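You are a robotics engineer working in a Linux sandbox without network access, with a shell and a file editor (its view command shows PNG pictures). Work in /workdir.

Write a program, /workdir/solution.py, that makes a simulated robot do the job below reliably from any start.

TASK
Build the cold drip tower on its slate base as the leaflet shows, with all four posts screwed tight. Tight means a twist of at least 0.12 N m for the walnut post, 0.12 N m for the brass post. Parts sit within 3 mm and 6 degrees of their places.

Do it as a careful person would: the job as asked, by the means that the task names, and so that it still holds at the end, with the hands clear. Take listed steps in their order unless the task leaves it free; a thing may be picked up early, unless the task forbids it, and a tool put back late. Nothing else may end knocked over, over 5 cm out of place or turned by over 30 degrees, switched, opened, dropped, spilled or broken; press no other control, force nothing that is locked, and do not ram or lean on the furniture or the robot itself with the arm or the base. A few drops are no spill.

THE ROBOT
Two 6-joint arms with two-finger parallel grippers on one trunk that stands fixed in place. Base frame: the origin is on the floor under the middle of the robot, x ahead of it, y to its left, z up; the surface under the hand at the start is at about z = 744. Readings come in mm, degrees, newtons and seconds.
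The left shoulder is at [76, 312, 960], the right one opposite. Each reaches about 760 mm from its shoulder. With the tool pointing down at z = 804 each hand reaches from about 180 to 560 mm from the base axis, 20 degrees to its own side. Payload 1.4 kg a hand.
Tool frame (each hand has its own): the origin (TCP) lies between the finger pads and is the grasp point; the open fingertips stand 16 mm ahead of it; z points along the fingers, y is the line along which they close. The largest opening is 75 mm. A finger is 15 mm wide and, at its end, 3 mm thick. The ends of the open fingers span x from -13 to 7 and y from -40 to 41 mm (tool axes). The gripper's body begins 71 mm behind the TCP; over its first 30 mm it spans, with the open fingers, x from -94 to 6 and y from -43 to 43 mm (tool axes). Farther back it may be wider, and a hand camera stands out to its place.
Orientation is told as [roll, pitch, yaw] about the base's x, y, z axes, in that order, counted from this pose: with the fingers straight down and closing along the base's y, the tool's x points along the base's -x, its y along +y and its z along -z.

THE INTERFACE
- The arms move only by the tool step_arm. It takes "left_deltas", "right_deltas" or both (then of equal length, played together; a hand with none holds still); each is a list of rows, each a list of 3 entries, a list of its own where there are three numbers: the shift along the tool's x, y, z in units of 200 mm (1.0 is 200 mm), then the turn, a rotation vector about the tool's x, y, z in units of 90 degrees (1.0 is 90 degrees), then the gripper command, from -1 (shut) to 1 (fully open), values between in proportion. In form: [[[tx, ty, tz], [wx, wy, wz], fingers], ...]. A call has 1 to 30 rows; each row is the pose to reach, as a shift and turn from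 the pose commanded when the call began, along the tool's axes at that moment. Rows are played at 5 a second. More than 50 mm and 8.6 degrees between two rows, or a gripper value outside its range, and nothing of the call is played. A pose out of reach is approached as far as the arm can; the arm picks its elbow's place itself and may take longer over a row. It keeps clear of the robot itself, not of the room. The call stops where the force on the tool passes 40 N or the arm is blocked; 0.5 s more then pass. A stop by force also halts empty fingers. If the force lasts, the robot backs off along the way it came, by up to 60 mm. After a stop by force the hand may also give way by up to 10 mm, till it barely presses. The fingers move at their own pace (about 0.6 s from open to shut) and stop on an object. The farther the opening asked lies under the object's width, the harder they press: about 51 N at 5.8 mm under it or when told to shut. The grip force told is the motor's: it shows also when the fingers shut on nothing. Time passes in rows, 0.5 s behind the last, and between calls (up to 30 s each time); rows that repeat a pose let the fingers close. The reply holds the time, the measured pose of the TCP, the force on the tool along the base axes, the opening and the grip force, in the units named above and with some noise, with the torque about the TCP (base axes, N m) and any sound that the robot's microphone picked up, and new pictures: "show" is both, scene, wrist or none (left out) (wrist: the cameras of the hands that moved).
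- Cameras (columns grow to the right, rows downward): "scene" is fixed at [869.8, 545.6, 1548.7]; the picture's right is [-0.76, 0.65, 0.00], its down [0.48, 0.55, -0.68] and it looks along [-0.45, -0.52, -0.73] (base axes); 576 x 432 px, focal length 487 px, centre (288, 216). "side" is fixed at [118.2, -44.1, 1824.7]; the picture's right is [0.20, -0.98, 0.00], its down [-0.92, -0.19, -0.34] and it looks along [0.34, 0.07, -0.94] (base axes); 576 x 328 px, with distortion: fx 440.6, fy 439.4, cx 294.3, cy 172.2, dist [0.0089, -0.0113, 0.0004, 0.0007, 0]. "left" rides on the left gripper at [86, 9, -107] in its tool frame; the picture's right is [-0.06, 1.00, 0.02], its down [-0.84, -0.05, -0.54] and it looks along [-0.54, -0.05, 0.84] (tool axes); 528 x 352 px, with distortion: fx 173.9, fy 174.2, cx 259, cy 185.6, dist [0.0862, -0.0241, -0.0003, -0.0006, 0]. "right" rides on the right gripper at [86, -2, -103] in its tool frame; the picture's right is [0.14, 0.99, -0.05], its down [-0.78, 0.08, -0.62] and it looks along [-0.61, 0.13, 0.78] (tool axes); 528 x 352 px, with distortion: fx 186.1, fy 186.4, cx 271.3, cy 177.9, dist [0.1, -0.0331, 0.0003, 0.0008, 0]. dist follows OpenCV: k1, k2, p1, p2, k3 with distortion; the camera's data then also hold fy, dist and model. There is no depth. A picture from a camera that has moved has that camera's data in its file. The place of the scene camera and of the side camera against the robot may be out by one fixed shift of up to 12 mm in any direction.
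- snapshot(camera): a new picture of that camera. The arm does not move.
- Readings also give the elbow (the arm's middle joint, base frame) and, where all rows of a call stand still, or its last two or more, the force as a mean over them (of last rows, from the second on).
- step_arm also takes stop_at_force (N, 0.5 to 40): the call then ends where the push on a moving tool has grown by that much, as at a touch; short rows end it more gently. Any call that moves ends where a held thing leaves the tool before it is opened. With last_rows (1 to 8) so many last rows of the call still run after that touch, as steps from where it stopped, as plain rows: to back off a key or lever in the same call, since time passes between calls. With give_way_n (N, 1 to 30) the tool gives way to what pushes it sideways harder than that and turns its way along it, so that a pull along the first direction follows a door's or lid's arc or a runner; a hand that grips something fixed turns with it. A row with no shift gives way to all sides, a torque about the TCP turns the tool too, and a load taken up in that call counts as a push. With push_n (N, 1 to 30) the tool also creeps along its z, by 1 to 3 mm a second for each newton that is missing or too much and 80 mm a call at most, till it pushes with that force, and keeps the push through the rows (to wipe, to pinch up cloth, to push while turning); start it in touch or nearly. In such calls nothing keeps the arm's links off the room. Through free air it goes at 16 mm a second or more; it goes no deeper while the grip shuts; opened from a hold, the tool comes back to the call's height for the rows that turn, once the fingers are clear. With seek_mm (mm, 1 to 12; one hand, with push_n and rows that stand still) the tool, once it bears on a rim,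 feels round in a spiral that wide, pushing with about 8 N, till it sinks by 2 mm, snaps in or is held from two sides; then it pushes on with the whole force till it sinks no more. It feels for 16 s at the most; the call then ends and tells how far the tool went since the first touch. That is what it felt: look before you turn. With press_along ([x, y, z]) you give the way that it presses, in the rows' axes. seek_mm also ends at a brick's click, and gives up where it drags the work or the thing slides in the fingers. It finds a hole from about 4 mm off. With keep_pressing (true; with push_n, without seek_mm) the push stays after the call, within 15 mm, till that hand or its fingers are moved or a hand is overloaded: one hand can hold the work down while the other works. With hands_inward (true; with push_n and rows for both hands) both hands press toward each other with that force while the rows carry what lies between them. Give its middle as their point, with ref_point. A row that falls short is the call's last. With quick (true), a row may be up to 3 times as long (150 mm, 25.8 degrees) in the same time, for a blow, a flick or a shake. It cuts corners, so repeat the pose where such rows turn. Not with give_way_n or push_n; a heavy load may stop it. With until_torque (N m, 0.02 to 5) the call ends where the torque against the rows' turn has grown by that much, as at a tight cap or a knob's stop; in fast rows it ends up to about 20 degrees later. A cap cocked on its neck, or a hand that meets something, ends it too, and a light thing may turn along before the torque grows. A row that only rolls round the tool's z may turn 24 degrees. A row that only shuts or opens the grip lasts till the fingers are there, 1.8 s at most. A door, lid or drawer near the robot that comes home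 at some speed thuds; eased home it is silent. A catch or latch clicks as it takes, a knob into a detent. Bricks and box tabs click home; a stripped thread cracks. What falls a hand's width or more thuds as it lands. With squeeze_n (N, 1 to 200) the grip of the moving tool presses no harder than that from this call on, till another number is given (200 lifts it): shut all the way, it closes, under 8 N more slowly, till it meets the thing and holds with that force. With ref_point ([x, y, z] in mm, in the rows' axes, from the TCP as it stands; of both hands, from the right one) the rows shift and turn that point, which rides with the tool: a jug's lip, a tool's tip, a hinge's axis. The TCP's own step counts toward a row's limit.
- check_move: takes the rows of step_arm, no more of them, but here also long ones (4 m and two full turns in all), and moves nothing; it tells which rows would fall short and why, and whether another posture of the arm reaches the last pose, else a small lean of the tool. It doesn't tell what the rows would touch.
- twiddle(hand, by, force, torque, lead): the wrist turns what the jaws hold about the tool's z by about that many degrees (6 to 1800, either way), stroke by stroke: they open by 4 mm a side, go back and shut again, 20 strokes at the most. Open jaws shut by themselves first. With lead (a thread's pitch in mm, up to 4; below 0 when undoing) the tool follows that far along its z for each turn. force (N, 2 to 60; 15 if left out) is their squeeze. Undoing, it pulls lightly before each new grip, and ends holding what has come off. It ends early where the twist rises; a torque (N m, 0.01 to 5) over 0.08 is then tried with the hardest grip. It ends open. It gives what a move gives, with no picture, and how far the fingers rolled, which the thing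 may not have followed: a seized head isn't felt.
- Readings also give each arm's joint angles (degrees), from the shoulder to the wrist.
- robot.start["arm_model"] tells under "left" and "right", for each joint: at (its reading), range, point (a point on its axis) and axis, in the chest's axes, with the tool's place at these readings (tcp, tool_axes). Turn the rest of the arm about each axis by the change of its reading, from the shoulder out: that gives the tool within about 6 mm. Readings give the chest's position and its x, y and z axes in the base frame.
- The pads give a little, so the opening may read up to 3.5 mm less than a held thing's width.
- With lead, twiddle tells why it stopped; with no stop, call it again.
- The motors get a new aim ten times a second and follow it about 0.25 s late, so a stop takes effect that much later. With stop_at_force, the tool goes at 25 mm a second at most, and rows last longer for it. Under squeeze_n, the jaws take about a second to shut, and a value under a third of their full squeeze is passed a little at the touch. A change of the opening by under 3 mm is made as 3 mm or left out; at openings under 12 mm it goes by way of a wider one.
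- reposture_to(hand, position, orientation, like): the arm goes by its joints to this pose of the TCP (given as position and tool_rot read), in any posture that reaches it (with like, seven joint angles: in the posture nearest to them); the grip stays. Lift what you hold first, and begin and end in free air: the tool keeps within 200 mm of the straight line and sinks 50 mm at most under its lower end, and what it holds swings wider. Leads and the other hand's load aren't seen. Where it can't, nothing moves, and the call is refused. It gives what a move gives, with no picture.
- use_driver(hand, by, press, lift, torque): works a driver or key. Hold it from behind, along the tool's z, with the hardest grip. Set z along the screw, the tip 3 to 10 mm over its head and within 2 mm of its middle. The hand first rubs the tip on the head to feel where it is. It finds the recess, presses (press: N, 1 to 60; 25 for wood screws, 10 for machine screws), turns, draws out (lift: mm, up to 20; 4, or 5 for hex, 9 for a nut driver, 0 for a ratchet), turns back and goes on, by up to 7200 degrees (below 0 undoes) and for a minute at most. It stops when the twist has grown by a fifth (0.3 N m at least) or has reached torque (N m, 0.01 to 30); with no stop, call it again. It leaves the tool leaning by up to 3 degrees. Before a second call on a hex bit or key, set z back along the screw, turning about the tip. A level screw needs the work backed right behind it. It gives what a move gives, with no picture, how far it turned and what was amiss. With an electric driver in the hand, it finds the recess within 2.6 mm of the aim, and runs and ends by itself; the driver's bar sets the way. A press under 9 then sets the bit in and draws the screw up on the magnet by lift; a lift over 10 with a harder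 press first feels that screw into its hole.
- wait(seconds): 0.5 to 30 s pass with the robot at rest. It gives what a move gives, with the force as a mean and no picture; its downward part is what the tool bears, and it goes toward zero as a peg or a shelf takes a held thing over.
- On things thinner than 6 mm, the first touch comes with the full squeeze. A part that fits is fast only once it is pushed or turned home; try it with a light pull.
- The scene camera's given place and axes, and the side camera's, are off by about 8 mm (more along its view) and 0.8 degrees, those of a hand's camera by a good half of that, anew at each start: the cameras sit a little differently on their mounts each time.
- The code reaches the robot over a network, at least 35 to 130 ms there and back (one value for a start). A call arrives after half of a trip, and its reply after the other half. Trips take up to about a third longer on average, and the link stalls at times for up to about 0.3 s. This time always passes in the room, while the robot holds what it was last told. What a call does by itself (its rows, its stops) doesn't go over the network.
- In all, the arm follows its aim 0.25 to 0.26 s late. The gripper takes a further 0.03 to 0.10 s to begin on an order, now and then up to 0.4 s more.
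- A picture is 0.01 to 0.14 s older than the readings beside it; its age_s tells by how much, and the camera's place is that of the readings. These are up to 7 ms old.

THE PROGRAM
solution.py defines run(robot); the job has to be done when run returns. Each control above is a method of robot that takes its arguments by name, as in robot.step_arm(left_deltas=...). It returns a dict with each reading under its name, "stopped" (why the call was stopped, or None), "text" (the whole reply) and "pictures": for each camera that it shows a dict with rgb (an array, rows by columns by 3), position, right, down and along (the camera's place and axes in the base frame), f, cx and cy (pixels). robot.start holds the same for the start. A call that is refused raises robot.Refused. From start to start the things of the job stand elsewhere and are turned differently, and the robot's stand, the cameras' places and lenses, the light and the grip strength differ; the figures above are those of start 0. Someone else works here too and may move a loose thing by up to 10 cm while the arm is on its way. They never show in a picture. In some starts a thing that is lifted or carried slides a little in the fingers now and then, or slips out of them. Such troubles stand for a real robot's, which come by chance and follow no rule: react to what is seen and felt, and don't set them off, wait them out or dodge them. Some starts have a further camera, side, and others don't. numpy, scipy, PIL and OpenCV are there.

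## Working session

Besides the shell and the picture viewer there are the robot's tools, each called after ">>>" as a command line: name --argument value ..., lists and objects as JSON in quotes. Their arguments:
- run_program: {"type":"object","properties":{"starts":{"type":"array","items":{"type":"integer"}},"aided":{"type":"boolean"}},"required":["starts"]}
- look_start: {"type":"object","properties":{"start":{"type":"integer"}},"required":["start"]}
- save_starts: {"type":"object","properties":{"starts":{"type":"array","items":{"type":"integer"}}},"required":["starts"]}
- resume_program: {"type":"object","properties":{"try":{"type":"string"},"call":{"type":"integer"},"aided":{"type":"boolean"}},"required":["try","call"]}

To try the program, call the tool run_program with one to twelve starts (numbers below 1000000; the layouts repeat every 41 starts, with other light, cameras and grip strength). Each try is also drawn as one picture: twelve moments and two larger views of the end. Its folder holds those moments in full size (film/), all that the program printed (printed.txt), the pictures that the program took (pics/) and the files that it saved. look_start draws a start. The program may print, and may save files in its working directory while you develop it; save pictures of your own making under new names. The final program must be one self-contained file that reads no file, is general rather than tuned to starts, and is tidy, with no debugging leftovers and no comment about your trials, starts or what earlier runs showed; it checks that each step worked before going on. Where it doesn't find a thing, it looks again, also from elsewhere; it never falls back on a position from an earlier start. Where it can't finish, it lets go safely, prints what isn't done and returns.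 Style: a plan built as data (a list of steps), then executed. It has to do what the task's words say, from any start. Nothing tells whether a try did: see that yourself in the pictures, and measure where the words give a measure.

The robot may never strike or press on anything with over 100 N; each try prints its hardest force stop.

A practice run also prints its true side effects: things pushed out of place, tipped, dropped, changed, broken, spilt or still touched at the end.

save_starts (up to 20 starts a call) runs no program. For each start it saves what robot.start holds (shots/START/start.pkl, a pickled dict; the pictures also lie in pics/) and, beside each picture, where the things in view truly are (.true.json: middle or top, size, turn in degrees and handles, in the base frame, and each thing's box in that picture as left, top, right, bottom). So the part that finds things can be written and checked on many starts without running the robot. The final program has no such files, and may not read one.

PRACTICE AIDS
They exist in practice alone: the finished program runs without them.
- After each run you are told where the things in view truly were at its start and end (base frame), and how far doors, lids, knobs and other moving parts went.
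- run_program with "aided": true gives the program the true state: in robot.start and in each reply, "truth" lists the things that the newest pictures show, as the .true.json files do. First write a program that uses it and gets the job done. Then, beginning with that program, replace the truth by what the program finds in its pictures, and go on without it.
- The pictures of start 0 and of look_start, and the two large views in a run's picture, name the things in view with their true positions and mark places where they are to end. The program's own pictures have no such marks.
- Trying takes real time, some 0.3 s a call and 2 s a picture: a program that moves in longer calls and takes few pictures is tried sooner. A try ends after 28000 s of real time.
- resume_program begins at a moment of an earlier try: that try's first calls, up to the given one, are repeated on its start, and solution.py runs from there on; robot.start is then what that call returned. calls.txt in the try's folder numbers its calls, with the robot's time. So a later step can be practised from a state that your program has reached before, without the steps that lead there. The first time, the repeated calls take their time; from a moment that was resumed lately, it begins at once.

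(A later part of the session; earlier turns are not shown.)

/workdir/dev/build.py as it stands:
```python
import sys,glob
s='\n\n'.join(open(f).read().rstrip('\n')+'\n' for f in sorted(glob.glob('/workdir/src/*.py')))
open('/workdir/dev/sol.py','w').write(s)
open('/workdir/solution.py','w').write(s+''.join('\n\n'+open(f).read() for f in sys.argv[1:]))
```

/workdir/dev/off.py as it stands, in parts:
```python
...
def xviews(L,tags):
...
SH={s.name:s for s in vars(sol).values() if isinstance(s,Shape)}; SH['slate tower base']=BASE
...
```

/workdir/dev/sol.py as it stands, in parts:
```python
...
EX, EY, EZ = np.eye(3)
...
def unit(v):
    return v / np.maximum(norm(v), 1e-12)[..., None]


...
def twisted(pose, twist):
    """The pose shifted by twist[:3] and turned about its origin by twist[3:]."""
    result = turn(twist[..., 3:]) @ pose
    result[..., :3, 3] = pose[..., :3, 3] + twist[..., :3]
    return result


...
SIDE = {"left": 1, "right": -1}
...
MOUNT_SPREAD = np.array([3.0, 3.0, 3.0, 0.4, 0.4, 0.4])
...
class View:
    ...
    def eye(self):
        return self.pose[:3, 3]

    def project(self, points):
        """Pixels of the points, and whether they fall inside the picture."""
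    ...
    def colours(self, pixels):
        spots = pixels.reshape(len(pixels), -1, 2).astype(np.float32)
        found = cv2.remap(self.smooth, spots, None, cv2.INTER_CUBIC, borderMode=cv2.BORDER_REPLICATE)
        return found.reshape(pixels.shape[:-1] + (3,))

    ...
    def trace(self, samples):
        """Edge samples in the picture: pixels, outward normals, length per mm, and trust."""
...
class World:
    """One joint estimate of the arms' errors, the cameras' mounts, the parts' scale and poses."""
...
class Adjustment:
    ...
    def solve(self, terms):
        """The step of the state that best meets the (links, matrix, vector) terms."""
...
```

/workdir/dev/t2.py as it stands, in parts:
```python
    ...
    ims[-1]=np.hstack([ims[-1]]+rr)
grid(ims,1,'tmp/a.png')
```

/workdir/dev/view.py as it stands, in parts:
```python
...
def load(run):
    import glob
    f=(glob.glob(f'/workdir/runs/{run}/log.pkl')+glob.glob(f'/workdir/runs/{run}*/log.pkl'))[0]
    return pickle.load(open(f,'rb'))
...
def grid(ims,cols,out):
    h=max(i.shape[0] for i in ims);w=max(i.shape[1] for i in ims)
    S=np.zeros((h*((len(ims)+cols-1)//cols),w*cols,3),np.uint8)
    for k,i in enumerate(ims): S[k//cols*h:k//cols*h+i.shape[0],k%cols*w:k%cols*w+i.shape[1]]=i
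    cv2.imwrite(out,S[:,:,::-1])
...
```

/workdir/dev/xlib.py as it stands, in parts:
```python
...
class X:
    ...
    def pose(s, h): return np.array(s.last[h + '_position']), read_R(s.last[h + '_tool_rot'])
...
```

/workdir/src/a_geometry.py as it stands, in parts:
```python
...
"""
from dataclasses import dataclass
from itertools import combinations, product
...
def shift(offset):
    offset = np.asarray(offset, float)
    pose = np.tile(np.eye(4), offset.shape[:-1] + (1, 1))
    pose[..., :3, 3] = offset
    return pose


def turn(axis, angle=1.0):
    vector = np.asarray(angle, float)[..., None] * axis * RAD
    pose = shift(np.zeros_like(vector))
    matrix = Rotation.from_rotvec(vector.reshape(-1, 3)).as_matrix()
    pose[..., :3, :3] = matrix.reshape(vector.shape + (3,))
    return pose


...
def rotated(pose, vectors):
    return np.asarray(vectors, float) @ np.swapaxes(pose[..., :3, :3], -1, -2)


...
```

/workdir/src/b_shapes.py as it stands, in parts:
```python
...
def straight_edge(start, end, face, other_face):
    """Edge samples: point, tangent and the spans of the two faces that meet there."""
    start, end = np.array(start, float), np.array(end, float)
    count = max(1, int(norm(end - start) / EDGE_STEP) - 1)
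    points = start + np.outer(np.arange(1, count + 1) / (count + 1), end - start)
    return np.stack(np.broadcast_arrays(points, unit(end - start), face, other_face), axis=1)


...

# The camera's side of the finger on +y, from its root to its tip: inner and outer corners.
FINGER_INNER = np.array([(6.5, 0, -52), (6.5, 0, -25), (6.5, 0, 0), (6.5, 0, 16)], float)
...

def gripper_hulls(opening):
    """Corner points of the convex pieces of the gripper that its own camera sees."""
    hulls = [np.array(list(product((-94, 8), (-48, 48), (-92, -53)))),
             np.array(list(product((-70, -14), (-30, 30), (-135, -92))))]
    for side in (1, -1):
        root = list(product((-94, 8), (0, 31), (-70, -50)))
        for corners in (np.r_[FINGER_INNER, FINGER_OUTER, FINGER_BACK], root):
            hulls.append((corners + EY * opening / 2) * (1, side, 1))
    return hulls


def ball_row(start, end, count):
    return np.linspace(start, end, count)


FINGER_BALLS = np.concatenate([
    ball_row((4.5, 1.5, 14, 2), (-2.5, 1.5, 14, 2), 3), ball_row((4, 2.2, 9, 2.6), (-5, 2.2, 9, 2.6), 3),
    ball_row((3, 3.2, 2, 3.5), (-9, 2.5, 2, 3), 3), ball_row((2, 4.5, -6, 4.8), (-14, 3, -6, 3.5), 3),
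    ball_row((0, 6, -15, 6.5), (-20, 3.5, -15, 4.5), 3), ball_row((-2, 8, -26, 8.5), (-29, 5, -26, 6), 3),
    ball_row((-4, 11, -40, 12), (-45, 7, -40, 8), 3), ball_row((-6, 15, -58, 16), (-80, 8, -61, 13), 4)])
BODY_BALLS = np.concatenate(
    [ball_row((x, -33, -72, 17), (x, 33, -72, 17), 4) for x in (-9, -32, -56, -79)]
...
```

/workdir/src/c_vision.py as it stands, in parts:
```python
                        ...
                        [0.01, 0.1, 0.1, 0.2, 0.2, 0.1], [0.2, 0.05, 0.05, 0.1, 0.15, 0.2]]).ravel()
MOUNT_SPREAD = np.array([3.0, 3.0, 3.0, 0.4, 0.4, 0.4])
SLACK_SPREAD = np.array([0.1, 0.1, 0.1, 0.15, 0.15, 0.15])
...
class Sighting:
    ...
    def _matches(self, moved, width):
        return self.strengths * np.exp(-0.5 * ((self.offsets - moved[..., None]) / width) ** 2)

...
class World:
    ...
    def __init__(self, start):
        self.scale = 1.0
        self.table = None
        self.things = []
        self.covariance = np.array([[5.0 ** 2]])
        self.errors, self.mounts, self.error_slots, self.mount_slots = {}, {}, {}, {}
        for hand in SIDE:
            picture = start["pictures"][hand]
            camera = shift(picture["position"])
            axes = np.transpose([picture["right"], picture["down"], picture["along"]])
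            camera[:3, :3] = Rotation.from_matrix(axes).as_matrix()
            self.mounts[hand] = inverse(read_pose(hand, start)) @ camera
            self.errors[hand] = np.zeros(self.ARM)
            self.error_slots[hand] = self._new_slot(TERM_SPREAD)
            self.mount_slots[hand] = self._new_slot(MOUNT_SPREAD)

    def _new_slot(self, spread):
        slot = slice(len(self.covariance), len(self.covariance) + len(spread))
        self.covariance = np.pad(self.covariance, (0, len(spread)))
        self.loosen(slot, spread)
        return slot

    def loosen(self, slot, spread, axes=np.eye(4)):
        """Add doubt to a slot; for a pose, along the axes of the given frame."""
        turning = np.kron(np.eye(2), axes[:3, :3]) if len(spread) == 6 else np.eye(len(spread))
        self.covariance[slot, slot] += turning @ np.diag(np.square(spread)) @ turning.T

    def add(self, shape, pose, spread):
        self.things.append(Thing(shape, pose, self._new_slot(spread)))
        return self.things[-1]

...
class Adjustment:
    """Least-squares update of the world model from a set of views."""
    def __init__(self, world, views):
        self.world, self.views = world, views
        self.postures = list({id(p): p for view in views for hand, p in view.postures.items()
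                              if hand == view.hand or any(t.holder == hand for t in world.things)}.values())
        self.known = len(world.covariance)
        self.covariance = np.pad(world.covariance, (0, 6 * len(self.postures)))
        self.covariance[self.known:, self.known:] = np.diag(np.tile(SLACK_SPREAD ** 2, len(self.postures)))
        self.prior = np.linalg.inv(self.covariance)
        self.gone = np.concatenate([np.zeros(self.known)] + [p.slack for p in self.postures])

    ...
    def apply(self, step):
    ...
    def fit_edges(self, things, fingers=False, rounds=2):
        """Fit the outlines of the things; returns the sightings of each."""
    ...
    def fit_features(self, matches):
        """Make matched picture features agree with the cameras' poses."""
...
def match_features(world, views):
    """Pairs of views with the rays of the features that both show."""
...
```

```bash
cd /workdir && cat > dev/fitfinger.py <<'E'
from off import *
import glob
from scipy.optimize import least_squares
cams=[]
for d in sorted(glob.glob('runs/010_*')):
    L=load(d[5:]); w=World(L[0]['o']); V=xviews(L,['scan']); F=xviews(L,['finger'])
    for h in SIDE:
        vs=[v for v in V if v.hand==h]; v=vs[0]
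        v.smooth=np.mean([u.smooth for u in vs],0); v.rgb=v.smooth.astype(np.uint8)
        cams.append([w.mounts[h],[v]+[f for f in F if f.hand==h],np.zeros(6)])
print([v.posture.opening for v in cams[0][1]])
# params: outer A(x,y) z=-52, B(x,y,z), C(x,y,z) ; back D(x,y) z=-40, E(x,y,z), F(x,y,z)
p=np.array([6.5,21.5, 6.5,6.5,-17, 6.5,2.2,10, -39,0, -20,0,-2, -6,0,11.5])
def samples(p,op):
    A=np.r_[p[0:2],-52];B=p[2:5];C=p[5:8];D=np.r_[p[8:10],-38];E=p[10:13];F=p[13:16]
    out=[]
    for a,b,n,f in ((A,B,14,(0,-3,0)),(B,C,10,(0,-3,0)),(D,E,12,(0,3,0)),(E,F,5,(0,3,0)),(C,F,1,(0,0,-5))):
        t=(np.arange(n)+1)/(n+1)
        if op<8 and a is not A and a is not B: continue
        out.append(np.stack(np.broadcast_arrays(a+np.outer(t,b-a),unit(b-a),np.array(f,float),np.array(f,float)),1))
    e=np.concatenate(out); e[:,0,1]+=op/2
    return np.r_[e,e*(1,-1,1)]
def edge(v,px,n,reach):
    st=np.arange(-reach-1,reach+1.1,.25)
    c=v.colours(px[:,None]+n[:,None]*st[:,None]).mean(-1)
    g=c[:,4:]-c[:,:-4]; g2=g/(c[:,:-4]+15) if reach>2 else g
    k=g2.argmax(1).clip(1,g.shape[1]-2); i=np.arange(len(k))
    return st[2:-2][k]+np.clip(.125*(g[i,k+1]-g[i,k-1])/np.maximum(2*g[i,k]-g[i,k+1]-g[i,k-1],1e-6),-.25,.25), np.clip(g[i,k]/12,0,1)
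p0=p.copy()
for it,reach in enumerate([9,7,5,3,2,2,1.5,1.5,1.5,1.5]):
    N=len(p)+7*len(cams); H=np.zeros((N,N)); b=np.zeros(N); R=[]
    for ci,(M,vs,tw) in enumerate(cams):
        idx=np.r_[np.arange(len(p)),len(p)+7*ci+np.arange(7)]
        for v in vs:
            op=v.posture.opening; v.pose=twisted(M,tw); S=samples(p,op); px,n,_,_,_=v.trace(S); ok=v.project(S[:,0])[1]
            r,wt=edge(v,px,n,reach); wt=wt*ok/(1+(r/(.25*reach))**2)/.4**2
            J=[np.sum((v.project(samples(p+.01*e,op)[:,0])[0]-px)*n,1)/.01 for e in np.eye(len(p))]
            for e in np.eye(6):
                v.pose=twisted(M,tw+.01*e); J.append(np.sum((v.project(S[:,0])[0]-px)*n,1)/.01)
            v.pose=twisted(M,tw)
            J=np.array(J+[0*r+1]); H[np.ix_(idx,idx)]+=(J*wt)@J.T; b[idx]+=(J*wt)@r
            if op>70: R.append(np.where(ok,r,np.nan))
        k=idx[len(p):]; H[k,k]+=np.r_[1/MOUNT_SPREAD**2,1/.1**2]; b[k[:6]]-=tw/MOUNT_SPREAD**2
    k=np.arange(len(p)); H[k,k]+=1/3**2; b[k]-=(p-p0)/3**2
    d=np.linalg.solve(H,b); p=p+d[:len(p)]
    for ci,c in enumerate(cams): c[2]=c[2]+d[len(p)+7*ci:][:6]
    print(it,np.nanmedian(np.abs(R)),p)
print(np.sqrt(np.diag(np.linalg.inv(H)))[:len(p)+7])
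print(np.nanmedian(R,0)); T=np.array([c[2] for c in cams]); print(T.mean(0),T.std(0)); print(T[::2].mean(0),T[1::2].mean(0))
ims=[]
for c in cams[:3]:
    for v in c[1][:4]:
        im=cv2.resize(v.rgb,None,fx=3,fy=3,interpolation=cv2.INTER_CUBIC)
        for q in v.project(samples(p,v.posture.opening)[:,0])[0]: cv2.circle(im,tuple(np.rint(q*3+1).astype(int)),1,(0,255,0),-1)
        x,y=np.rint(v.project(np.array([0,v.posture.opening/2,0.]))[0]*3).astype(int)
        ims.append(im[y-80:y+300,x-200:x+250])
grid(ims,4,'tmp/a.png')
E
python3 dev/fitfinger.py
```

```text
[74.9, 37.8, 14.8, 0.0]
0 3.5463751014322042 [  8.1   21.5    7.69   7.36 -16.61   7.7    1.98  13.37 -48.63   1.74 -19.65  -0.07  -2.6   -3.73  -0.24  13.14]
1 0.75 [  7.99  21.62   7.52   7.17 -15.6    7.12   1.77  14.87 -52.34   2.46 -18.76   0.06  -0.98  -1.75  -0.28  15.37]
2 0.38446369022130966 [  7.93  21.7    7.33   7.09 -15.19   7.16   2.05  12.66 -52.79   2.62 -18.23   0.17  -0.24   0.79  -0.13  18.39]
3 0.25 [  7.89  21.79   7.19   7.06 -14.93   7.12   1.57  15.15 -52.33   2.58 -16.6    0.11   1.62   0.09   0.08  17.22]
4 0.17453915253281593 [  8.05  21.84   7.27   7.09 -14.8    7.32   1.12  17.3  -51.94   2.47 -16.46   0.1    1.82  -1.67   0.08  15.46]
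5 0.1761288307607174 [  8.23  21.89   7.35   7.16 -14.7    7.53   0.88  18.28 -51.79   2.46 -17.14   0.15   0.96  -4.34   0.02  13.6 ]
6 0.17780642211437225 [  8.28  21.97   7.31   7.24 -14.45   7.65   0.86  18.22 -51.78   2.46 -17.91   0.21   0.03  -5.37   0.02  12.91]
7 0.17382384464144707 [  8.28  22.01   7.24   7.31 -14.33   7.67   0.84  18.18 -51.83   2.48 -18.01   0.22  -0.11  -5.59   0.05  12.87]
8 0.17478469386696815 [  8.26  22.08   7.18   7.36 -14.21   7.7    0.8   18.31 -51.84   2.48 -18.02   0.22  -0.14  -5.87   0.06  12.61]
9 0.17040437832474709 [  8.2   22.17   7.14   7.39 -14.15   7.7    0.8   18.33 -51.85   2.49 -17.93   0.21  -0.05  -5.87   0.07  12.64]
[0.56 0.23 0.57 0.06 0.59 0.59 0.19 1.15 0.78 0.06 0.86 0.05 0.91 1.92 0.07 2.   0.66 0.27 0.67 0.08 0.22 0.11 0.05]
[-0.24 -0.06 -0.17 -0.16 -0.1  -0.12 -0.07  0.   -0.14 -0.17 -0.13 -0.07 -0.12 -0.1  -0.17 -0.22 -0.08 -0.03 -0.09 -0.03 -0.02 -0.02 -0.27 -1.1   0.03 -0.04  0.05  0.    0.02 -0.03  0.05 -0.02  0.03
  0.09  0.   -0.02 -0.03  0.04 -0.01 -0.01  0.08  0.01 -0.23 -0.19 -0.17 -0.13 -0.13 -0.15 -0.05 -0.12 -0.13 -0.05 -0.03 -0.04 -0.09 -0.07 -0.23 -0.16 -0.07 -0.19 -0.07 -0.11 -0.04 -0.   -0.24 -0.75
  0.03  0.06  0.    0.02  0.06 -0.02 -0.01  0.07  0.04  0.01  0.06  0.02  0.02  0.04  0.03 -0.04  0.01 -0.07]
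[ 0.3  -0.54 -1.09  0.23 -0.03 -0.15] [4.01 2.56 5.67 0.69 0.3  0.47]
[ 0.78 -1.72 -2.02  0.12 -0.04 -0.38] [-0.19  0.65 -0.16  0.35 -0.02  0.07]
```

View /workdir/tmp/a.png

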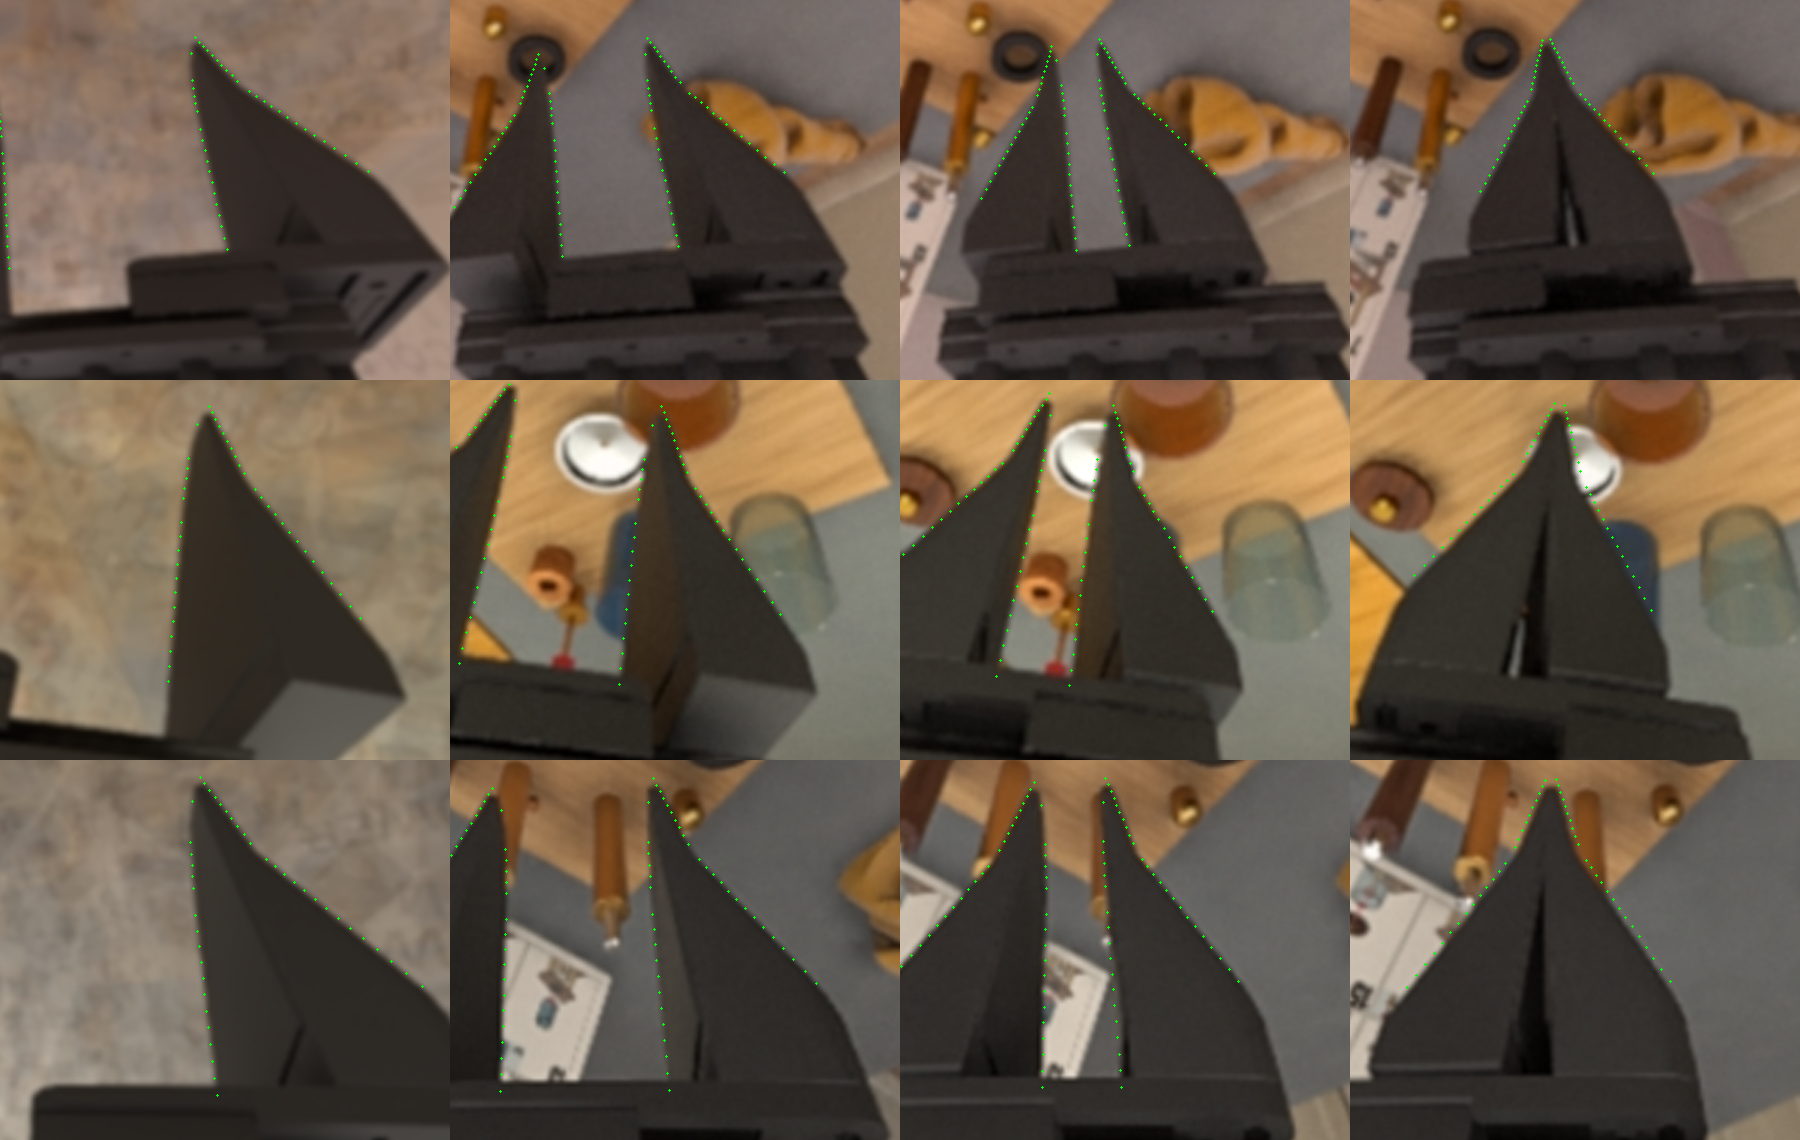

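```bash
cd /workdir && python3 - <<'E'
s=open('dev/fitfinger.py').read()
s=s.replace("if f.hand==h]","if f.hand==h and f.posture.opening>8]")
s=s.replace("p=np.array([6.5,21.5, 6.5,6.5,-17, 6.5,2.2,10, -39,0, -20,0,-2, -6,0,11.5])","p=np.array([6.5,21.5, 6.5,7,-15, 6.5,2.5,15.5, -50,2.4, -18,0,0, -6,0,12.5])")
s=s.replace("C=p[5:8]","C=np.r_[p[5:7],12];T=np.r_[4,1,p[7]]").replace("(C,F,1,(0,0,-5))","(T-EY,T+EY,1,(0,0,-5))")
s=s.replace("for v in c[1][:4]","for v in c[1][:3]").replace("grid(ims,4","grid(ims,3").replace("1/MOUNT_SPREAD**2","1/MS**2").replace("tw/MOUNT_SPREAD","tw/MS").replace("p0=p.copy()","p0=p.copy();MS=np.array([4,3,5,.45,.45,.45])")
s+="\nprint(np.array([c[0][:3,:3].T@c[2][:3] for c in cams]).std(0),np.array([c[0][:3,:3].T@c[2][3:] for c in cams]).std(0)); print(np.array([c[0][:3,3] for c in cams]).std(0),np.array([c[0][:3,3]+c[2][:3] for c in cams]).std(0))\nfor c in cams: print(c[0][:3,3]+c[2][:3],c[2],c[1][0].focus)"
open('dev/fitfinger.py','w').write(s)
E
python3 dev/fitfinger.py | tail -36
```

```text
6 0.12872276082634926 [  5.1   24.18   4.96   7.6  -11.89   4.95   3.35  16.44 -54.58   2.63 -18.8    0.18   1.12  -7.27   0.13  13.67]
7 0.12395435571670532 [  5.15  24.21   5.01   7.6  -11.84   4.97   3.38  16.54 -54.55   2.63 -18.79   0.18   1.11  -7.26   0.13  13.66]
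8 0.12446556612849236 [  5.17  24.22   5.02   7.61 -11.84   4.98   3.38  16.59 -54.51   2.62 -18.73   0.18   1.19  -7.28   0.13  13.67]
9 0.12711340934038162 [  5.22  24.2    5.05   7.6  -11.81   5.02   3.38  16.66 -54.5    2.62 -18.68   0.17   1.22  -7.28   0.13  13.68]
[0.55 0.35 0.54 0.05 0.84 0.55 0.16 1.22 0.98 0.07 0.81 0.05 1.04 2.1  0.06 2.27 0.6  0.31 0.92 0.09 0.2  0.12 0.05]
[-0.09  0.04  0.07 -0.01  0.05  0.01  0.07  0.01  0.09  0.05 -0.04  0.11  0.   -0.03  0.01 -0.05 -0.21 -0.04  0.02  0.03 -0.01 -0.04  0.06 -0.02  0.05 -0.08  0.06  0.04 -0.02 -0.06 -0.01 -0.02  0.
 -0.   -0.07  0.01  0.01  0.03 -0.01 -0.01  0.03 -0.08 -0.22  0.02  0.    0.06 -0.03  0.02  0.03  0.04 -0.02  0.    0.05  0.01  0.02  0.03 -0.03  0.   -0.05  0.01  0.01  0.03  0.02  0.03  0.04  0.
  0.   -0.01  0.    0.01  0.04 -0.04 -0.01  0.02 -0.01  0.01  0.03 -0.02 -0.07  0.06  0.01 -0.03  0.02 -0.13]
[-0.66 -0.58 -1.4   0.18 -0.04 -0.05] [3.64 2.61 4.62 0.54 0.27 0.33]
[ 0.13 -1.38 -2.91  0.12 -0.08 -0.15] [-1.46  0.22  0.11  0.24 -0.01  0.04]
[2.63 2.47 5.29] [0.27 0.54 0.32]
[2.77 9.6  1.78] [4.62 9.24 4.68]
[  87.71    0.23 -107.03] [ 6.47 -3.82 -2.08 -0.   -0.12 -0.08] [130.2 130.5]
[  83.7    -4.56 -109.89] [ 0.64  1.57 -2.76  0.47 -0.13  0.14] [179.7 179.3]
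[  76.62   11.41 -105.11] [ 0.56  2.4  -3.69  0.25 -0.02 -0.25] [184.8 184.3]
[  84.24  -11.31 -109.52] [ 1.99  0.7  -2.61 -0.24  0.24  0.11] [148.1 147.1]
[  73.64    3.29 -101.89] [-3.32 -2.25  1.22  0.22  0.01 -0.58] [142.9 143.1]
[  81.37   -9.79 -104.28] [-1.49 -1.14 -0.33  0.53  0.45  0.79] [131.9 132. ]
[  83.86    7.57 -113.38] [ 5.21 -4.74 -7.48  0.27 -0.07 -0.05] [192. 192.]
[  76.41   -2.44 -105.28] [-3.3   3.11 -1.6  -0.03 -0.24  0.11] [163.9 163.5]
[  74.19   14.31 -105.95] [-2.54  1.03 -3.54  0.09 -0.36 -0.15] [166.2 166.2]
[  79.66  -13.38 -101.89] [ 0.49 -1.04  1.94  0.16  0.21 -0.66] [118.  117.9]
[  87.67    9.65 -111.47] [  6.64  -1.91 -10.21   0.34   0.28   0.26] [195.8 196.7]
[ 76.92  -5.92 -99.02] [-1.72 -1.6   5.28  2.42 -0.6   0.21] [207.8 207.8]
[  77.4    13.   -107.76] [-4.58  3.56 -0.68 -0.28  0.03 -0.17] [162.6 162.2]
[  80.28  -11.42 -114.64] [ 1.47 -4.43 -8.85  0.37  0.12  0.37] [208.9 208.9]
[  85.07    6.89 -111.  ] [-1.3  -2.09 -4.97  0.6  -0.06 -0.1 ] [160.4 160.9]
[ 79.57 -12.31 -99.91] [-4.1  -1.58  7.43  0.08  0.05 -0.36] [164.2 164.1]
[  85.33   11.73 -109.31] [ 4.1   1.63 -3.04 -0.12 -0.39 -0.32] [180.8 181.1]
[ 80.8   -7.2  -96.92] [-4.39  1.24  9.51 -0.    0.12  0.26] [198.6 198.7]
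[  86.24    9.17 -107.9 ] [ 1.51 -5.18 -1.95  0.   -0.03 -0.33] [162.2 162. ]
[  78.52   -6.83 -111.46] [-4.52  2.01 -4.76 -0.54 -0.11 -0.32] [169.7 168.9]
[  71.78    9.25 -102.22] [-6.98 -2.81  1.3   0.   -0.49  0.01] [152.3 152.4]
[  82.87  -13.17 -109.02] [ 0.64  0.13 -4.92  0.09 -0.5   0.34] [141.4 141.5]
[  75.01    1.29 -104.52] [-4.17 -2.36  0.14  0.11  0.28 -0.06] [130.9 130.7]
[  74.13   -2.77 -100.15] [-3.2   3.69  2.95 -0.37  0.3  -0.47] [165.5 165.4]
```

```bash
cd /workdir && python3 - <<'E'
s=open('src/b_shapes.py').read()
a=s.index("# The camera's side of the finger"); b=s.index("def gripper_hulls")
s=s[:a]+'''# The three ridges of the finger on +y, from its root to its tip.
FINGER_INNER = np.array([(5, 3, -52), (5, 0.5, -11.8), (5, 0, 16)])
FINGER_OUTER = np.array([(5.1, 24.2, -52), (5, 7.6, -11.8), (5, 2.7, 16)])
FINGER_BACK = np.array([(-54.5, 2.6, -38), (-18.7, 0.2, 1.2), (-5.2, 0.1, 16)])


def finger_edges(opening):
    """Edge samples of both fingers in the tool's frame."""
    edges = [straight_edge((4, -1, 16.5), (4, 3, 16.5), -9 * EZ, -9 * EZ)]
    for k in range(2):
        edges.append(straight_edge(*FINGER_OUTER[k:k + 2], -9 * EY, -9 * EY))
        edges.append(straight_edge(*FINGER_BACK[k:k + 2], 9 * EY, 9 * EY))
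    edges = np.concatenate(edges)
    edges[:, 0, 1] += opening / 2
    return np.r_[edges, edges * (1, -1, 1)]


'''+s[b:]
s=s.replace("for corners in (np.r_[FINGER_INNER, FINGER_OUTER, FINGER_BACK], root):","for corners in (np.r_[FINGER_INNER, FINGER_OUTER, FINGER_BACK, [(-72, 3, -55)]], root):").replace("product((-94, 8), (0, 31), (-70, -50))","product((-94, 7), (3, 25), (-70, -50))")
a=s.index("FINGER_BALLS ="); b=s.index("BODY_BALLS =")
s=s[:a]+'''FINGER_BALLS = np.concatenate([
    ball_row((4, 1.4, 14, 2), (-4, 1.4, 14, 2), 3), ball_row((3.5, 2, 8.5, 2.6), (-9, 1.5, 8.5, 2.4), 4),
    ball_row((2.5, 2.6, 2, 3.3), (-15, 1.8, 2, 2.7), 4), ball_row((2, 3.3, -5.5, 4), (-21, 2.2, -5.5, 3.2), 4),
    ball_row((0.5, 4.5, -14, 5.2), (-28, 3, -14, 4), 4), ball_row((-1, 7, -24, 7), (-36, 4, -24, 5.5), 4),
    ball_row((-3, 10, -37, 9.5), (-46, 7, -37, 7.5), 4), ball_row((-6, 14, -56, 13), (-80, 12, -62, 13), 4)])
'''+s[b:]
open('src/b_shapes.py','w').write(s)
s=open('src/c_vision.py').read()
s=s.replace("MOUNT_SPREAD = np.array([3.0, 3.0, 3.0, 0.4, 0.4, 0.4])","MOUNT_SPREAD = np.array([2.7, 2.7, 5.3, 0.3, 0.3, 0.3])")
s=s.replace("self._new_slot(MOUNT_SPREAD)","self._new_slot(MOUNT_SPREAD, self.mounts[hand])").replace("def _new_slot(self, spread):","def _new_slot(self, spread, axes=np.eye(4)):").replace("""        self.loosen(slot, spread)
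        return slot""","""        self.loosen(slot, spread, axes)
        return slot""")
open('src/c_vision.py','w').write(s)
E
python3 dev/build.py; cat > dev/t1.py <<'E'
from off import *
import glob,copy
from multiprocessing import Pool
def job(d):
    L=load(d); V=xviews(L,['scan','near']); w=World(L[0]['o']); out=d
    for h in SIDE:
        vs=[v for v in V if v.hand==h]; m=copy.copy(vs[0]); m.smooth=np.mean([u.smooth for u in vs],0)
        S=Adjustment(w,[m]).fit_edges([],True,4); out+=f" {w.mounts[h][:3,3]} {S[None][0].support:.2f}"
    t=time.time(); M=match_features(w,V)
    Adjustment(w,V).fit_features(M); out+=f" {len(M)} {sum(len(m[2]) for m in M)} {time.time()-t:.1f}"
    for h in SIDE: out+=f" {w.mounts[h][:3,3]}"
    pickle.dump((w,V,L[0]['o']['truth']),open(f'tmp/w{d}.pkl','wb'))
    return out
if __name__=='__main__':
    for o in Pool(2).imap(job,[d[5:] for d in sorted(glob.glob('runs/010_*')+glob.glob('runs/009*'))]): print(o)
E
export OMP_NUM_THREADS=1 OPENBLAS_NUM_THREADS=1; python3 dev/t1.py
```

```text
009_start82 [  90.23    6.41 -107.97] 0.97 [  81.89   -5.9  -104.9 ] 0.52 1064 26098 6.5 [  90.55    6.42 -108.04] [  80.95   -6.82 -104.57]
010_start41 [  87.36    0.69 -106.63] 0.97 [  83.51   -5.33 -109.79] 0.96 263 8218 2.2 [  87.57    0.53 -106.52] [  83.62   -5.03 -109.76]
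010_start43 [  76.47   11.6  -105.19] 0.96 [  84.4   -11.42 -109.74] 0.96 191 5931 1.9 [  76.6    11.71 -105.26] [  84.3   -11.37 -109.74]
010_start47 [  73.46    4.1  -101.65] 0.96 [  81.3   -11.44 -104.28] 0.97 205 5499 1.9 [  73.53    4.11 -101.66] [  81.41  -11.22 -104.38]
010_start49 [  83.77    7.83 -113.55] 0.95 [  76.16   -2.89 -105.35] 0.96 199 5061 1.9 [  83.89    7.83 -113.59] [  76.09   -2.77 -105.35]
010_start52 [  73.91   14.47 -106.17] 0.95 [  79.91  -12.34 -101.99] 0.97 193 4739 2.0 [  74.06   14.38 -106.24] [  79.9   -12.42 -102.01]
010_start56 [ 80.11  11.06 -99.03] 0.52 [  74.82  -11.23 -105.45] 0.96 166 4469 1.9 [ 80.03  11.61 -99.52] [  74.83  -11.24 -105.44]
010_start58 [  77.29   13.39 -107.78] 0.96 [  80.04  -12.13 -114.74] 0.94 181 4142 1.9 [  77.29   13.3  -107.83] [  80.15  -12.08 -114.76]
010_start69 [  78.92    5.   -108.97] 0.62 [  79.66  -11.79 -100.27] 0.98 243 6681 2.0 [  78.34    5.25 -108.89] [  79.83  -11.77 -100.32]
010_start72 [  84.91   12.4  -109.51] 0.96 [  82.74  -14.09 -105.59] 0.13 259 8265 2.1 [  85.21   12.09 -109.5 ] [  82.65  -14.48 -105.14]
010_start74 [  85.91   10.07 -107.85] 0.97 [  78.54   -5.88 -111.74] 0.95 206 5383 1.9 [  86.01    9.91 -107.9 ] [  78.59   -6.03 -111.74]
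010_start76 [  71.5     9.49 -102.63] 0.96 [  82.36  -13.95 -109.43] 0.96 193 5265 2.0 [  71.54    9.45 -102.62] [  82.63  -13.8  -109.46]
010_start81 [  75.11    1.38 -104.59] 0.96 [  74.21   -2.07 -100.31] 0.98 195 4257 1.7 [  75.02    1.33 -104.72] [  74.26   -2.3  -100.33]
```

```bash
cd /workdir && cat >> src/c_vision.py <<'E'


def fit_mount(world, views):
    """Locate a camera on its hand by the fingers, which stand still while the background blurs."""
    view = copy(views[0])
    view.smooth = np.mean([other.smooth for other in views], axis=0)
    view.pose = world.mounts[view.hand]
    samples = finger_edges(view.posture.opening)
    across = 1.5 * view.trace(samples)[1]
    span = np.arange(-10, 11)
    shifts = rotated(view.pose, list(product(span, span, 2 * span)))
    pixels, inside = view.project(samples[:, 0] - shifts[:, None])
    rise = np.log((view.colours(pixels + across).sum(axis=-1) + 60) / (view.colours(pixels - across).sum(axis=-1) + 60))
    adjustment = Adjustment(world, [view])
    step = np.zeros(len(adjustment.gone))
    step[world.mount_slots[view.hand]][:3] = shifts[np.argmax(np.sum(rise * inside, axis=1))]
    adjustment.apply(step)
    return adjustment.fit_edges([], fingers=True, rounds=4)[None][0].support
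E
python3 - <<'E'
s=open('/workdir/src/c_vision.py').read()
s=s.replace("        self.prior = np.linalg.inv(self.covariance)\n","        self.prior = self.information = np.linalg.inv(self.covariance)\n")
open('/workdir/src/c_vision.py','w').write(s)
s=open('/workdir/src/a_geometry.py').read()
s=s.replace("from dataclasses","from copy import copy\nfrom dataclasses")
open('/workdir/src/a_geometry.py','w').write(s)
s=open('/workdir/dev/t1.py').read()
s=s.replace("; m=copy.copy(vs[0]); m.smooth=np.mean([u.smooth for u in vs],0)","").replace("S=Adjustment(w,[m]).fit_edges([],True,4)","S=fit_mount(w,vs)").replace("S[None][0].support","S").replace("glob,copy","glob")
open('/workdir/dev/t1.py','w').write(s)
s=open('/workdir/dev/off.py').read()
s="import os; os.environ['OMP_NUM_THREADS']=os.environ['OPENBLAS_NUM_THREADS']='1'\n"+s+'''cv2.setNumThreads(1)
def add_truth(w,T,sp=.4):
    w.scale=T[0]['size'][0]/190; w.covariance[0,0]=.2**2
    for t in T:
        if t['tilt']==0:
            sh=SH[t['name']]; z=(t['centre'][2]-sh.height*w.scale/2+t['foot_top_z'][0])/2
            w.add(sh,shift((*t['centre'][:2],z))@turn(EZ,t['yaw']),[sp,sp,sp,.05,.05,.5])
def crops(w,S,t,n=4,size=300):
    l=sorted(S[t],key=lambda s:-s.trust.sum())[:n]; out=[]
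    for s in l:
        v=s.view; lo,hi=s.pixels.min(0),s.pixels.max(0); c=(lo+hi)/2; sc=size/((hi-lo).max()*1.15+8)
        A=np.array([[-sc,0,size/2+sc*c[0]],[0,-sc,size/2+sc*c[1]]]); im=cv2.warpAffine(v.rgb,A,(size,size),flags=cv2.INTER_CUBIC)
        m=s._matches(s.moved,.8).max(1)
        for p,q in zip(s.pixels+s.normals*s.moved[:,None],m): cv2.circle(im,tuple(np.rint(A@np.r_[p,1]).astype(int)),1,(0,255,0) if q>.3 else (255,0,255),-1)
        cv2.putText(im,f'{s.support:.2f}',(2,12),0,.45,(255,255,0)); out.append(im)
    return out+[np.zeros((size,size,3),np.uint8)]*(n-len(out))
'''
open('/workdir/dev/off.py','w').write(s)
E
python3 dev/build.py; python3 dev/t1.py | cut -c1-80; cat > dev/t3.py <<'E'
from off import *
w,V,T=pickle.load(open('tmp/w009_start82.pkl','rb')); add_truth(w,T)
t=time.time(); S=Adjustment(w,V).fit_edges(list(w.things),False,3); print(time.time()-t)
for h in SIDE: print(w.errors[h].reshape(-1,6), w.mounts[h][:3,3])
ims=[]
for t in w.things:
    print(t.shape.name,t.pose[:3,3],len(S[t]),np.mean([s.support for s in S[t]]).round(2))
    if t is not w.things[5]: ims+=crops(w,S,t,3,320)
grid(ims,6,'tmp/a.png')
E
python3 dev/t3.py
```

```text
009_start82 [  90.22    6.42 -107.96] 0.97 [ 79.45  -8.51 -97.39] 0.99 1040 2568
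010_start41 [  87.39    0.71 -106.65] 0.98 [  83.52   -5.37 -109.77] 0.96 263 82
010_start43 [  76.48   11.59 -105.16] 0.96 [  84.4   -11.42 -109.76] 0.96 192 59
010_start47 [  73.43    4.1  -101.69] 0.96 [  81.31  -11.44 -104.29] 0.97 205 54
010_start49 [  83.76    7.83 -113.56] 0.95 [  76.15   -2.89 -105.35] 0.96 199 50
010_start52 [  73.91   14.47 -106.17] 0.95 [  79.92  -12.35 -101.97] 0.97 193 47
010_start56 [  87.84    9.34 -111.66] 0.96 [  74.82  -11.23 -105.46] 0.96 177 47
010_start58 [  77.3    13.4  -107.79] 0.96 [  80.02  -12.15 -114.77] 0.94 180 41
010_start69 [  71.91    1.54 -100.52] 0.97 [  79.67  -11.8  -100.24] 0.98 225 61
010_start72 [  84.9    12.38 -109.51] 0.96 [ 80.82  -7.69 -97.12] 0.99 246 7837 
010_start74 [  85.9    10.06 -107.88] 0.97 [  78.55   -5.88 -111.71] 0.95 206 53
010_start76 [  71.5     9.48 -102.63] 0.96 [  82.36  -13.95 -109.45] 0.96 193 52
010_start81 [  75.11    1.38 -104.59] 0.96 [  74.2    -2.07 -100.32] 0.98 195 42
4.175857782363892
[[-1.22 -0.96 -0.24 -0.47  0.43 -5.7 ]
 [ 0.    0.06  0.27  0.22  0.18  0.  ]
 [ 0.   -0.   -0.    0.11  0.06  0.  ]
 [-0.19 -0.02 -0.06  0.03 -0.    0.03]] [  91.      6.47 -108.64]
[[-0.59  0.11 -0.16  3.34 -1.27 -0.84]
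 [ 0.    0.05  0.01  0.57  0.05 -0.  ]
 [ 0.    0.   -0.    0.12  0.24 -0.  ]
 [-0.23 -0.03 -0.06 -0.02 -0.14 -0.07]] [ 79.8   -7.73 -97.31]
slate base [501.56 -84.75 743.04] 50 0.33
cork coaster [ 331.31 -250.41  755.03] 25 0.32
glass server [ 571.85 -256.74  755.83] 35 0.2
short deck [437.22 142.68 752.78] 39 0.54
black seat ring [318.   261.63 753.19] 19 0.46
black seat ring [474.67 298.48 754.71] 29 0.37
brass finial [463.64 250.83 753.73] 30 0.38
amber grounds glass [ 424.45 -256.37  755.07] 34 0.22
white filter [ 340.3  -332.43  755.55] 24 0.19
drip spreader [ 465.77 -327.02  756.27] 32 0.23
blue water glass [ 540.56 -331.92  755.1 ] 35 0.21
drip nozzle [ 579.3  -416.18  756.25] 23 0.16
walnut cover [ 437.94 -459.88  755.34] 21 0.23
walnut post [538.24 150.4  754.5 ] 37 0.4
```

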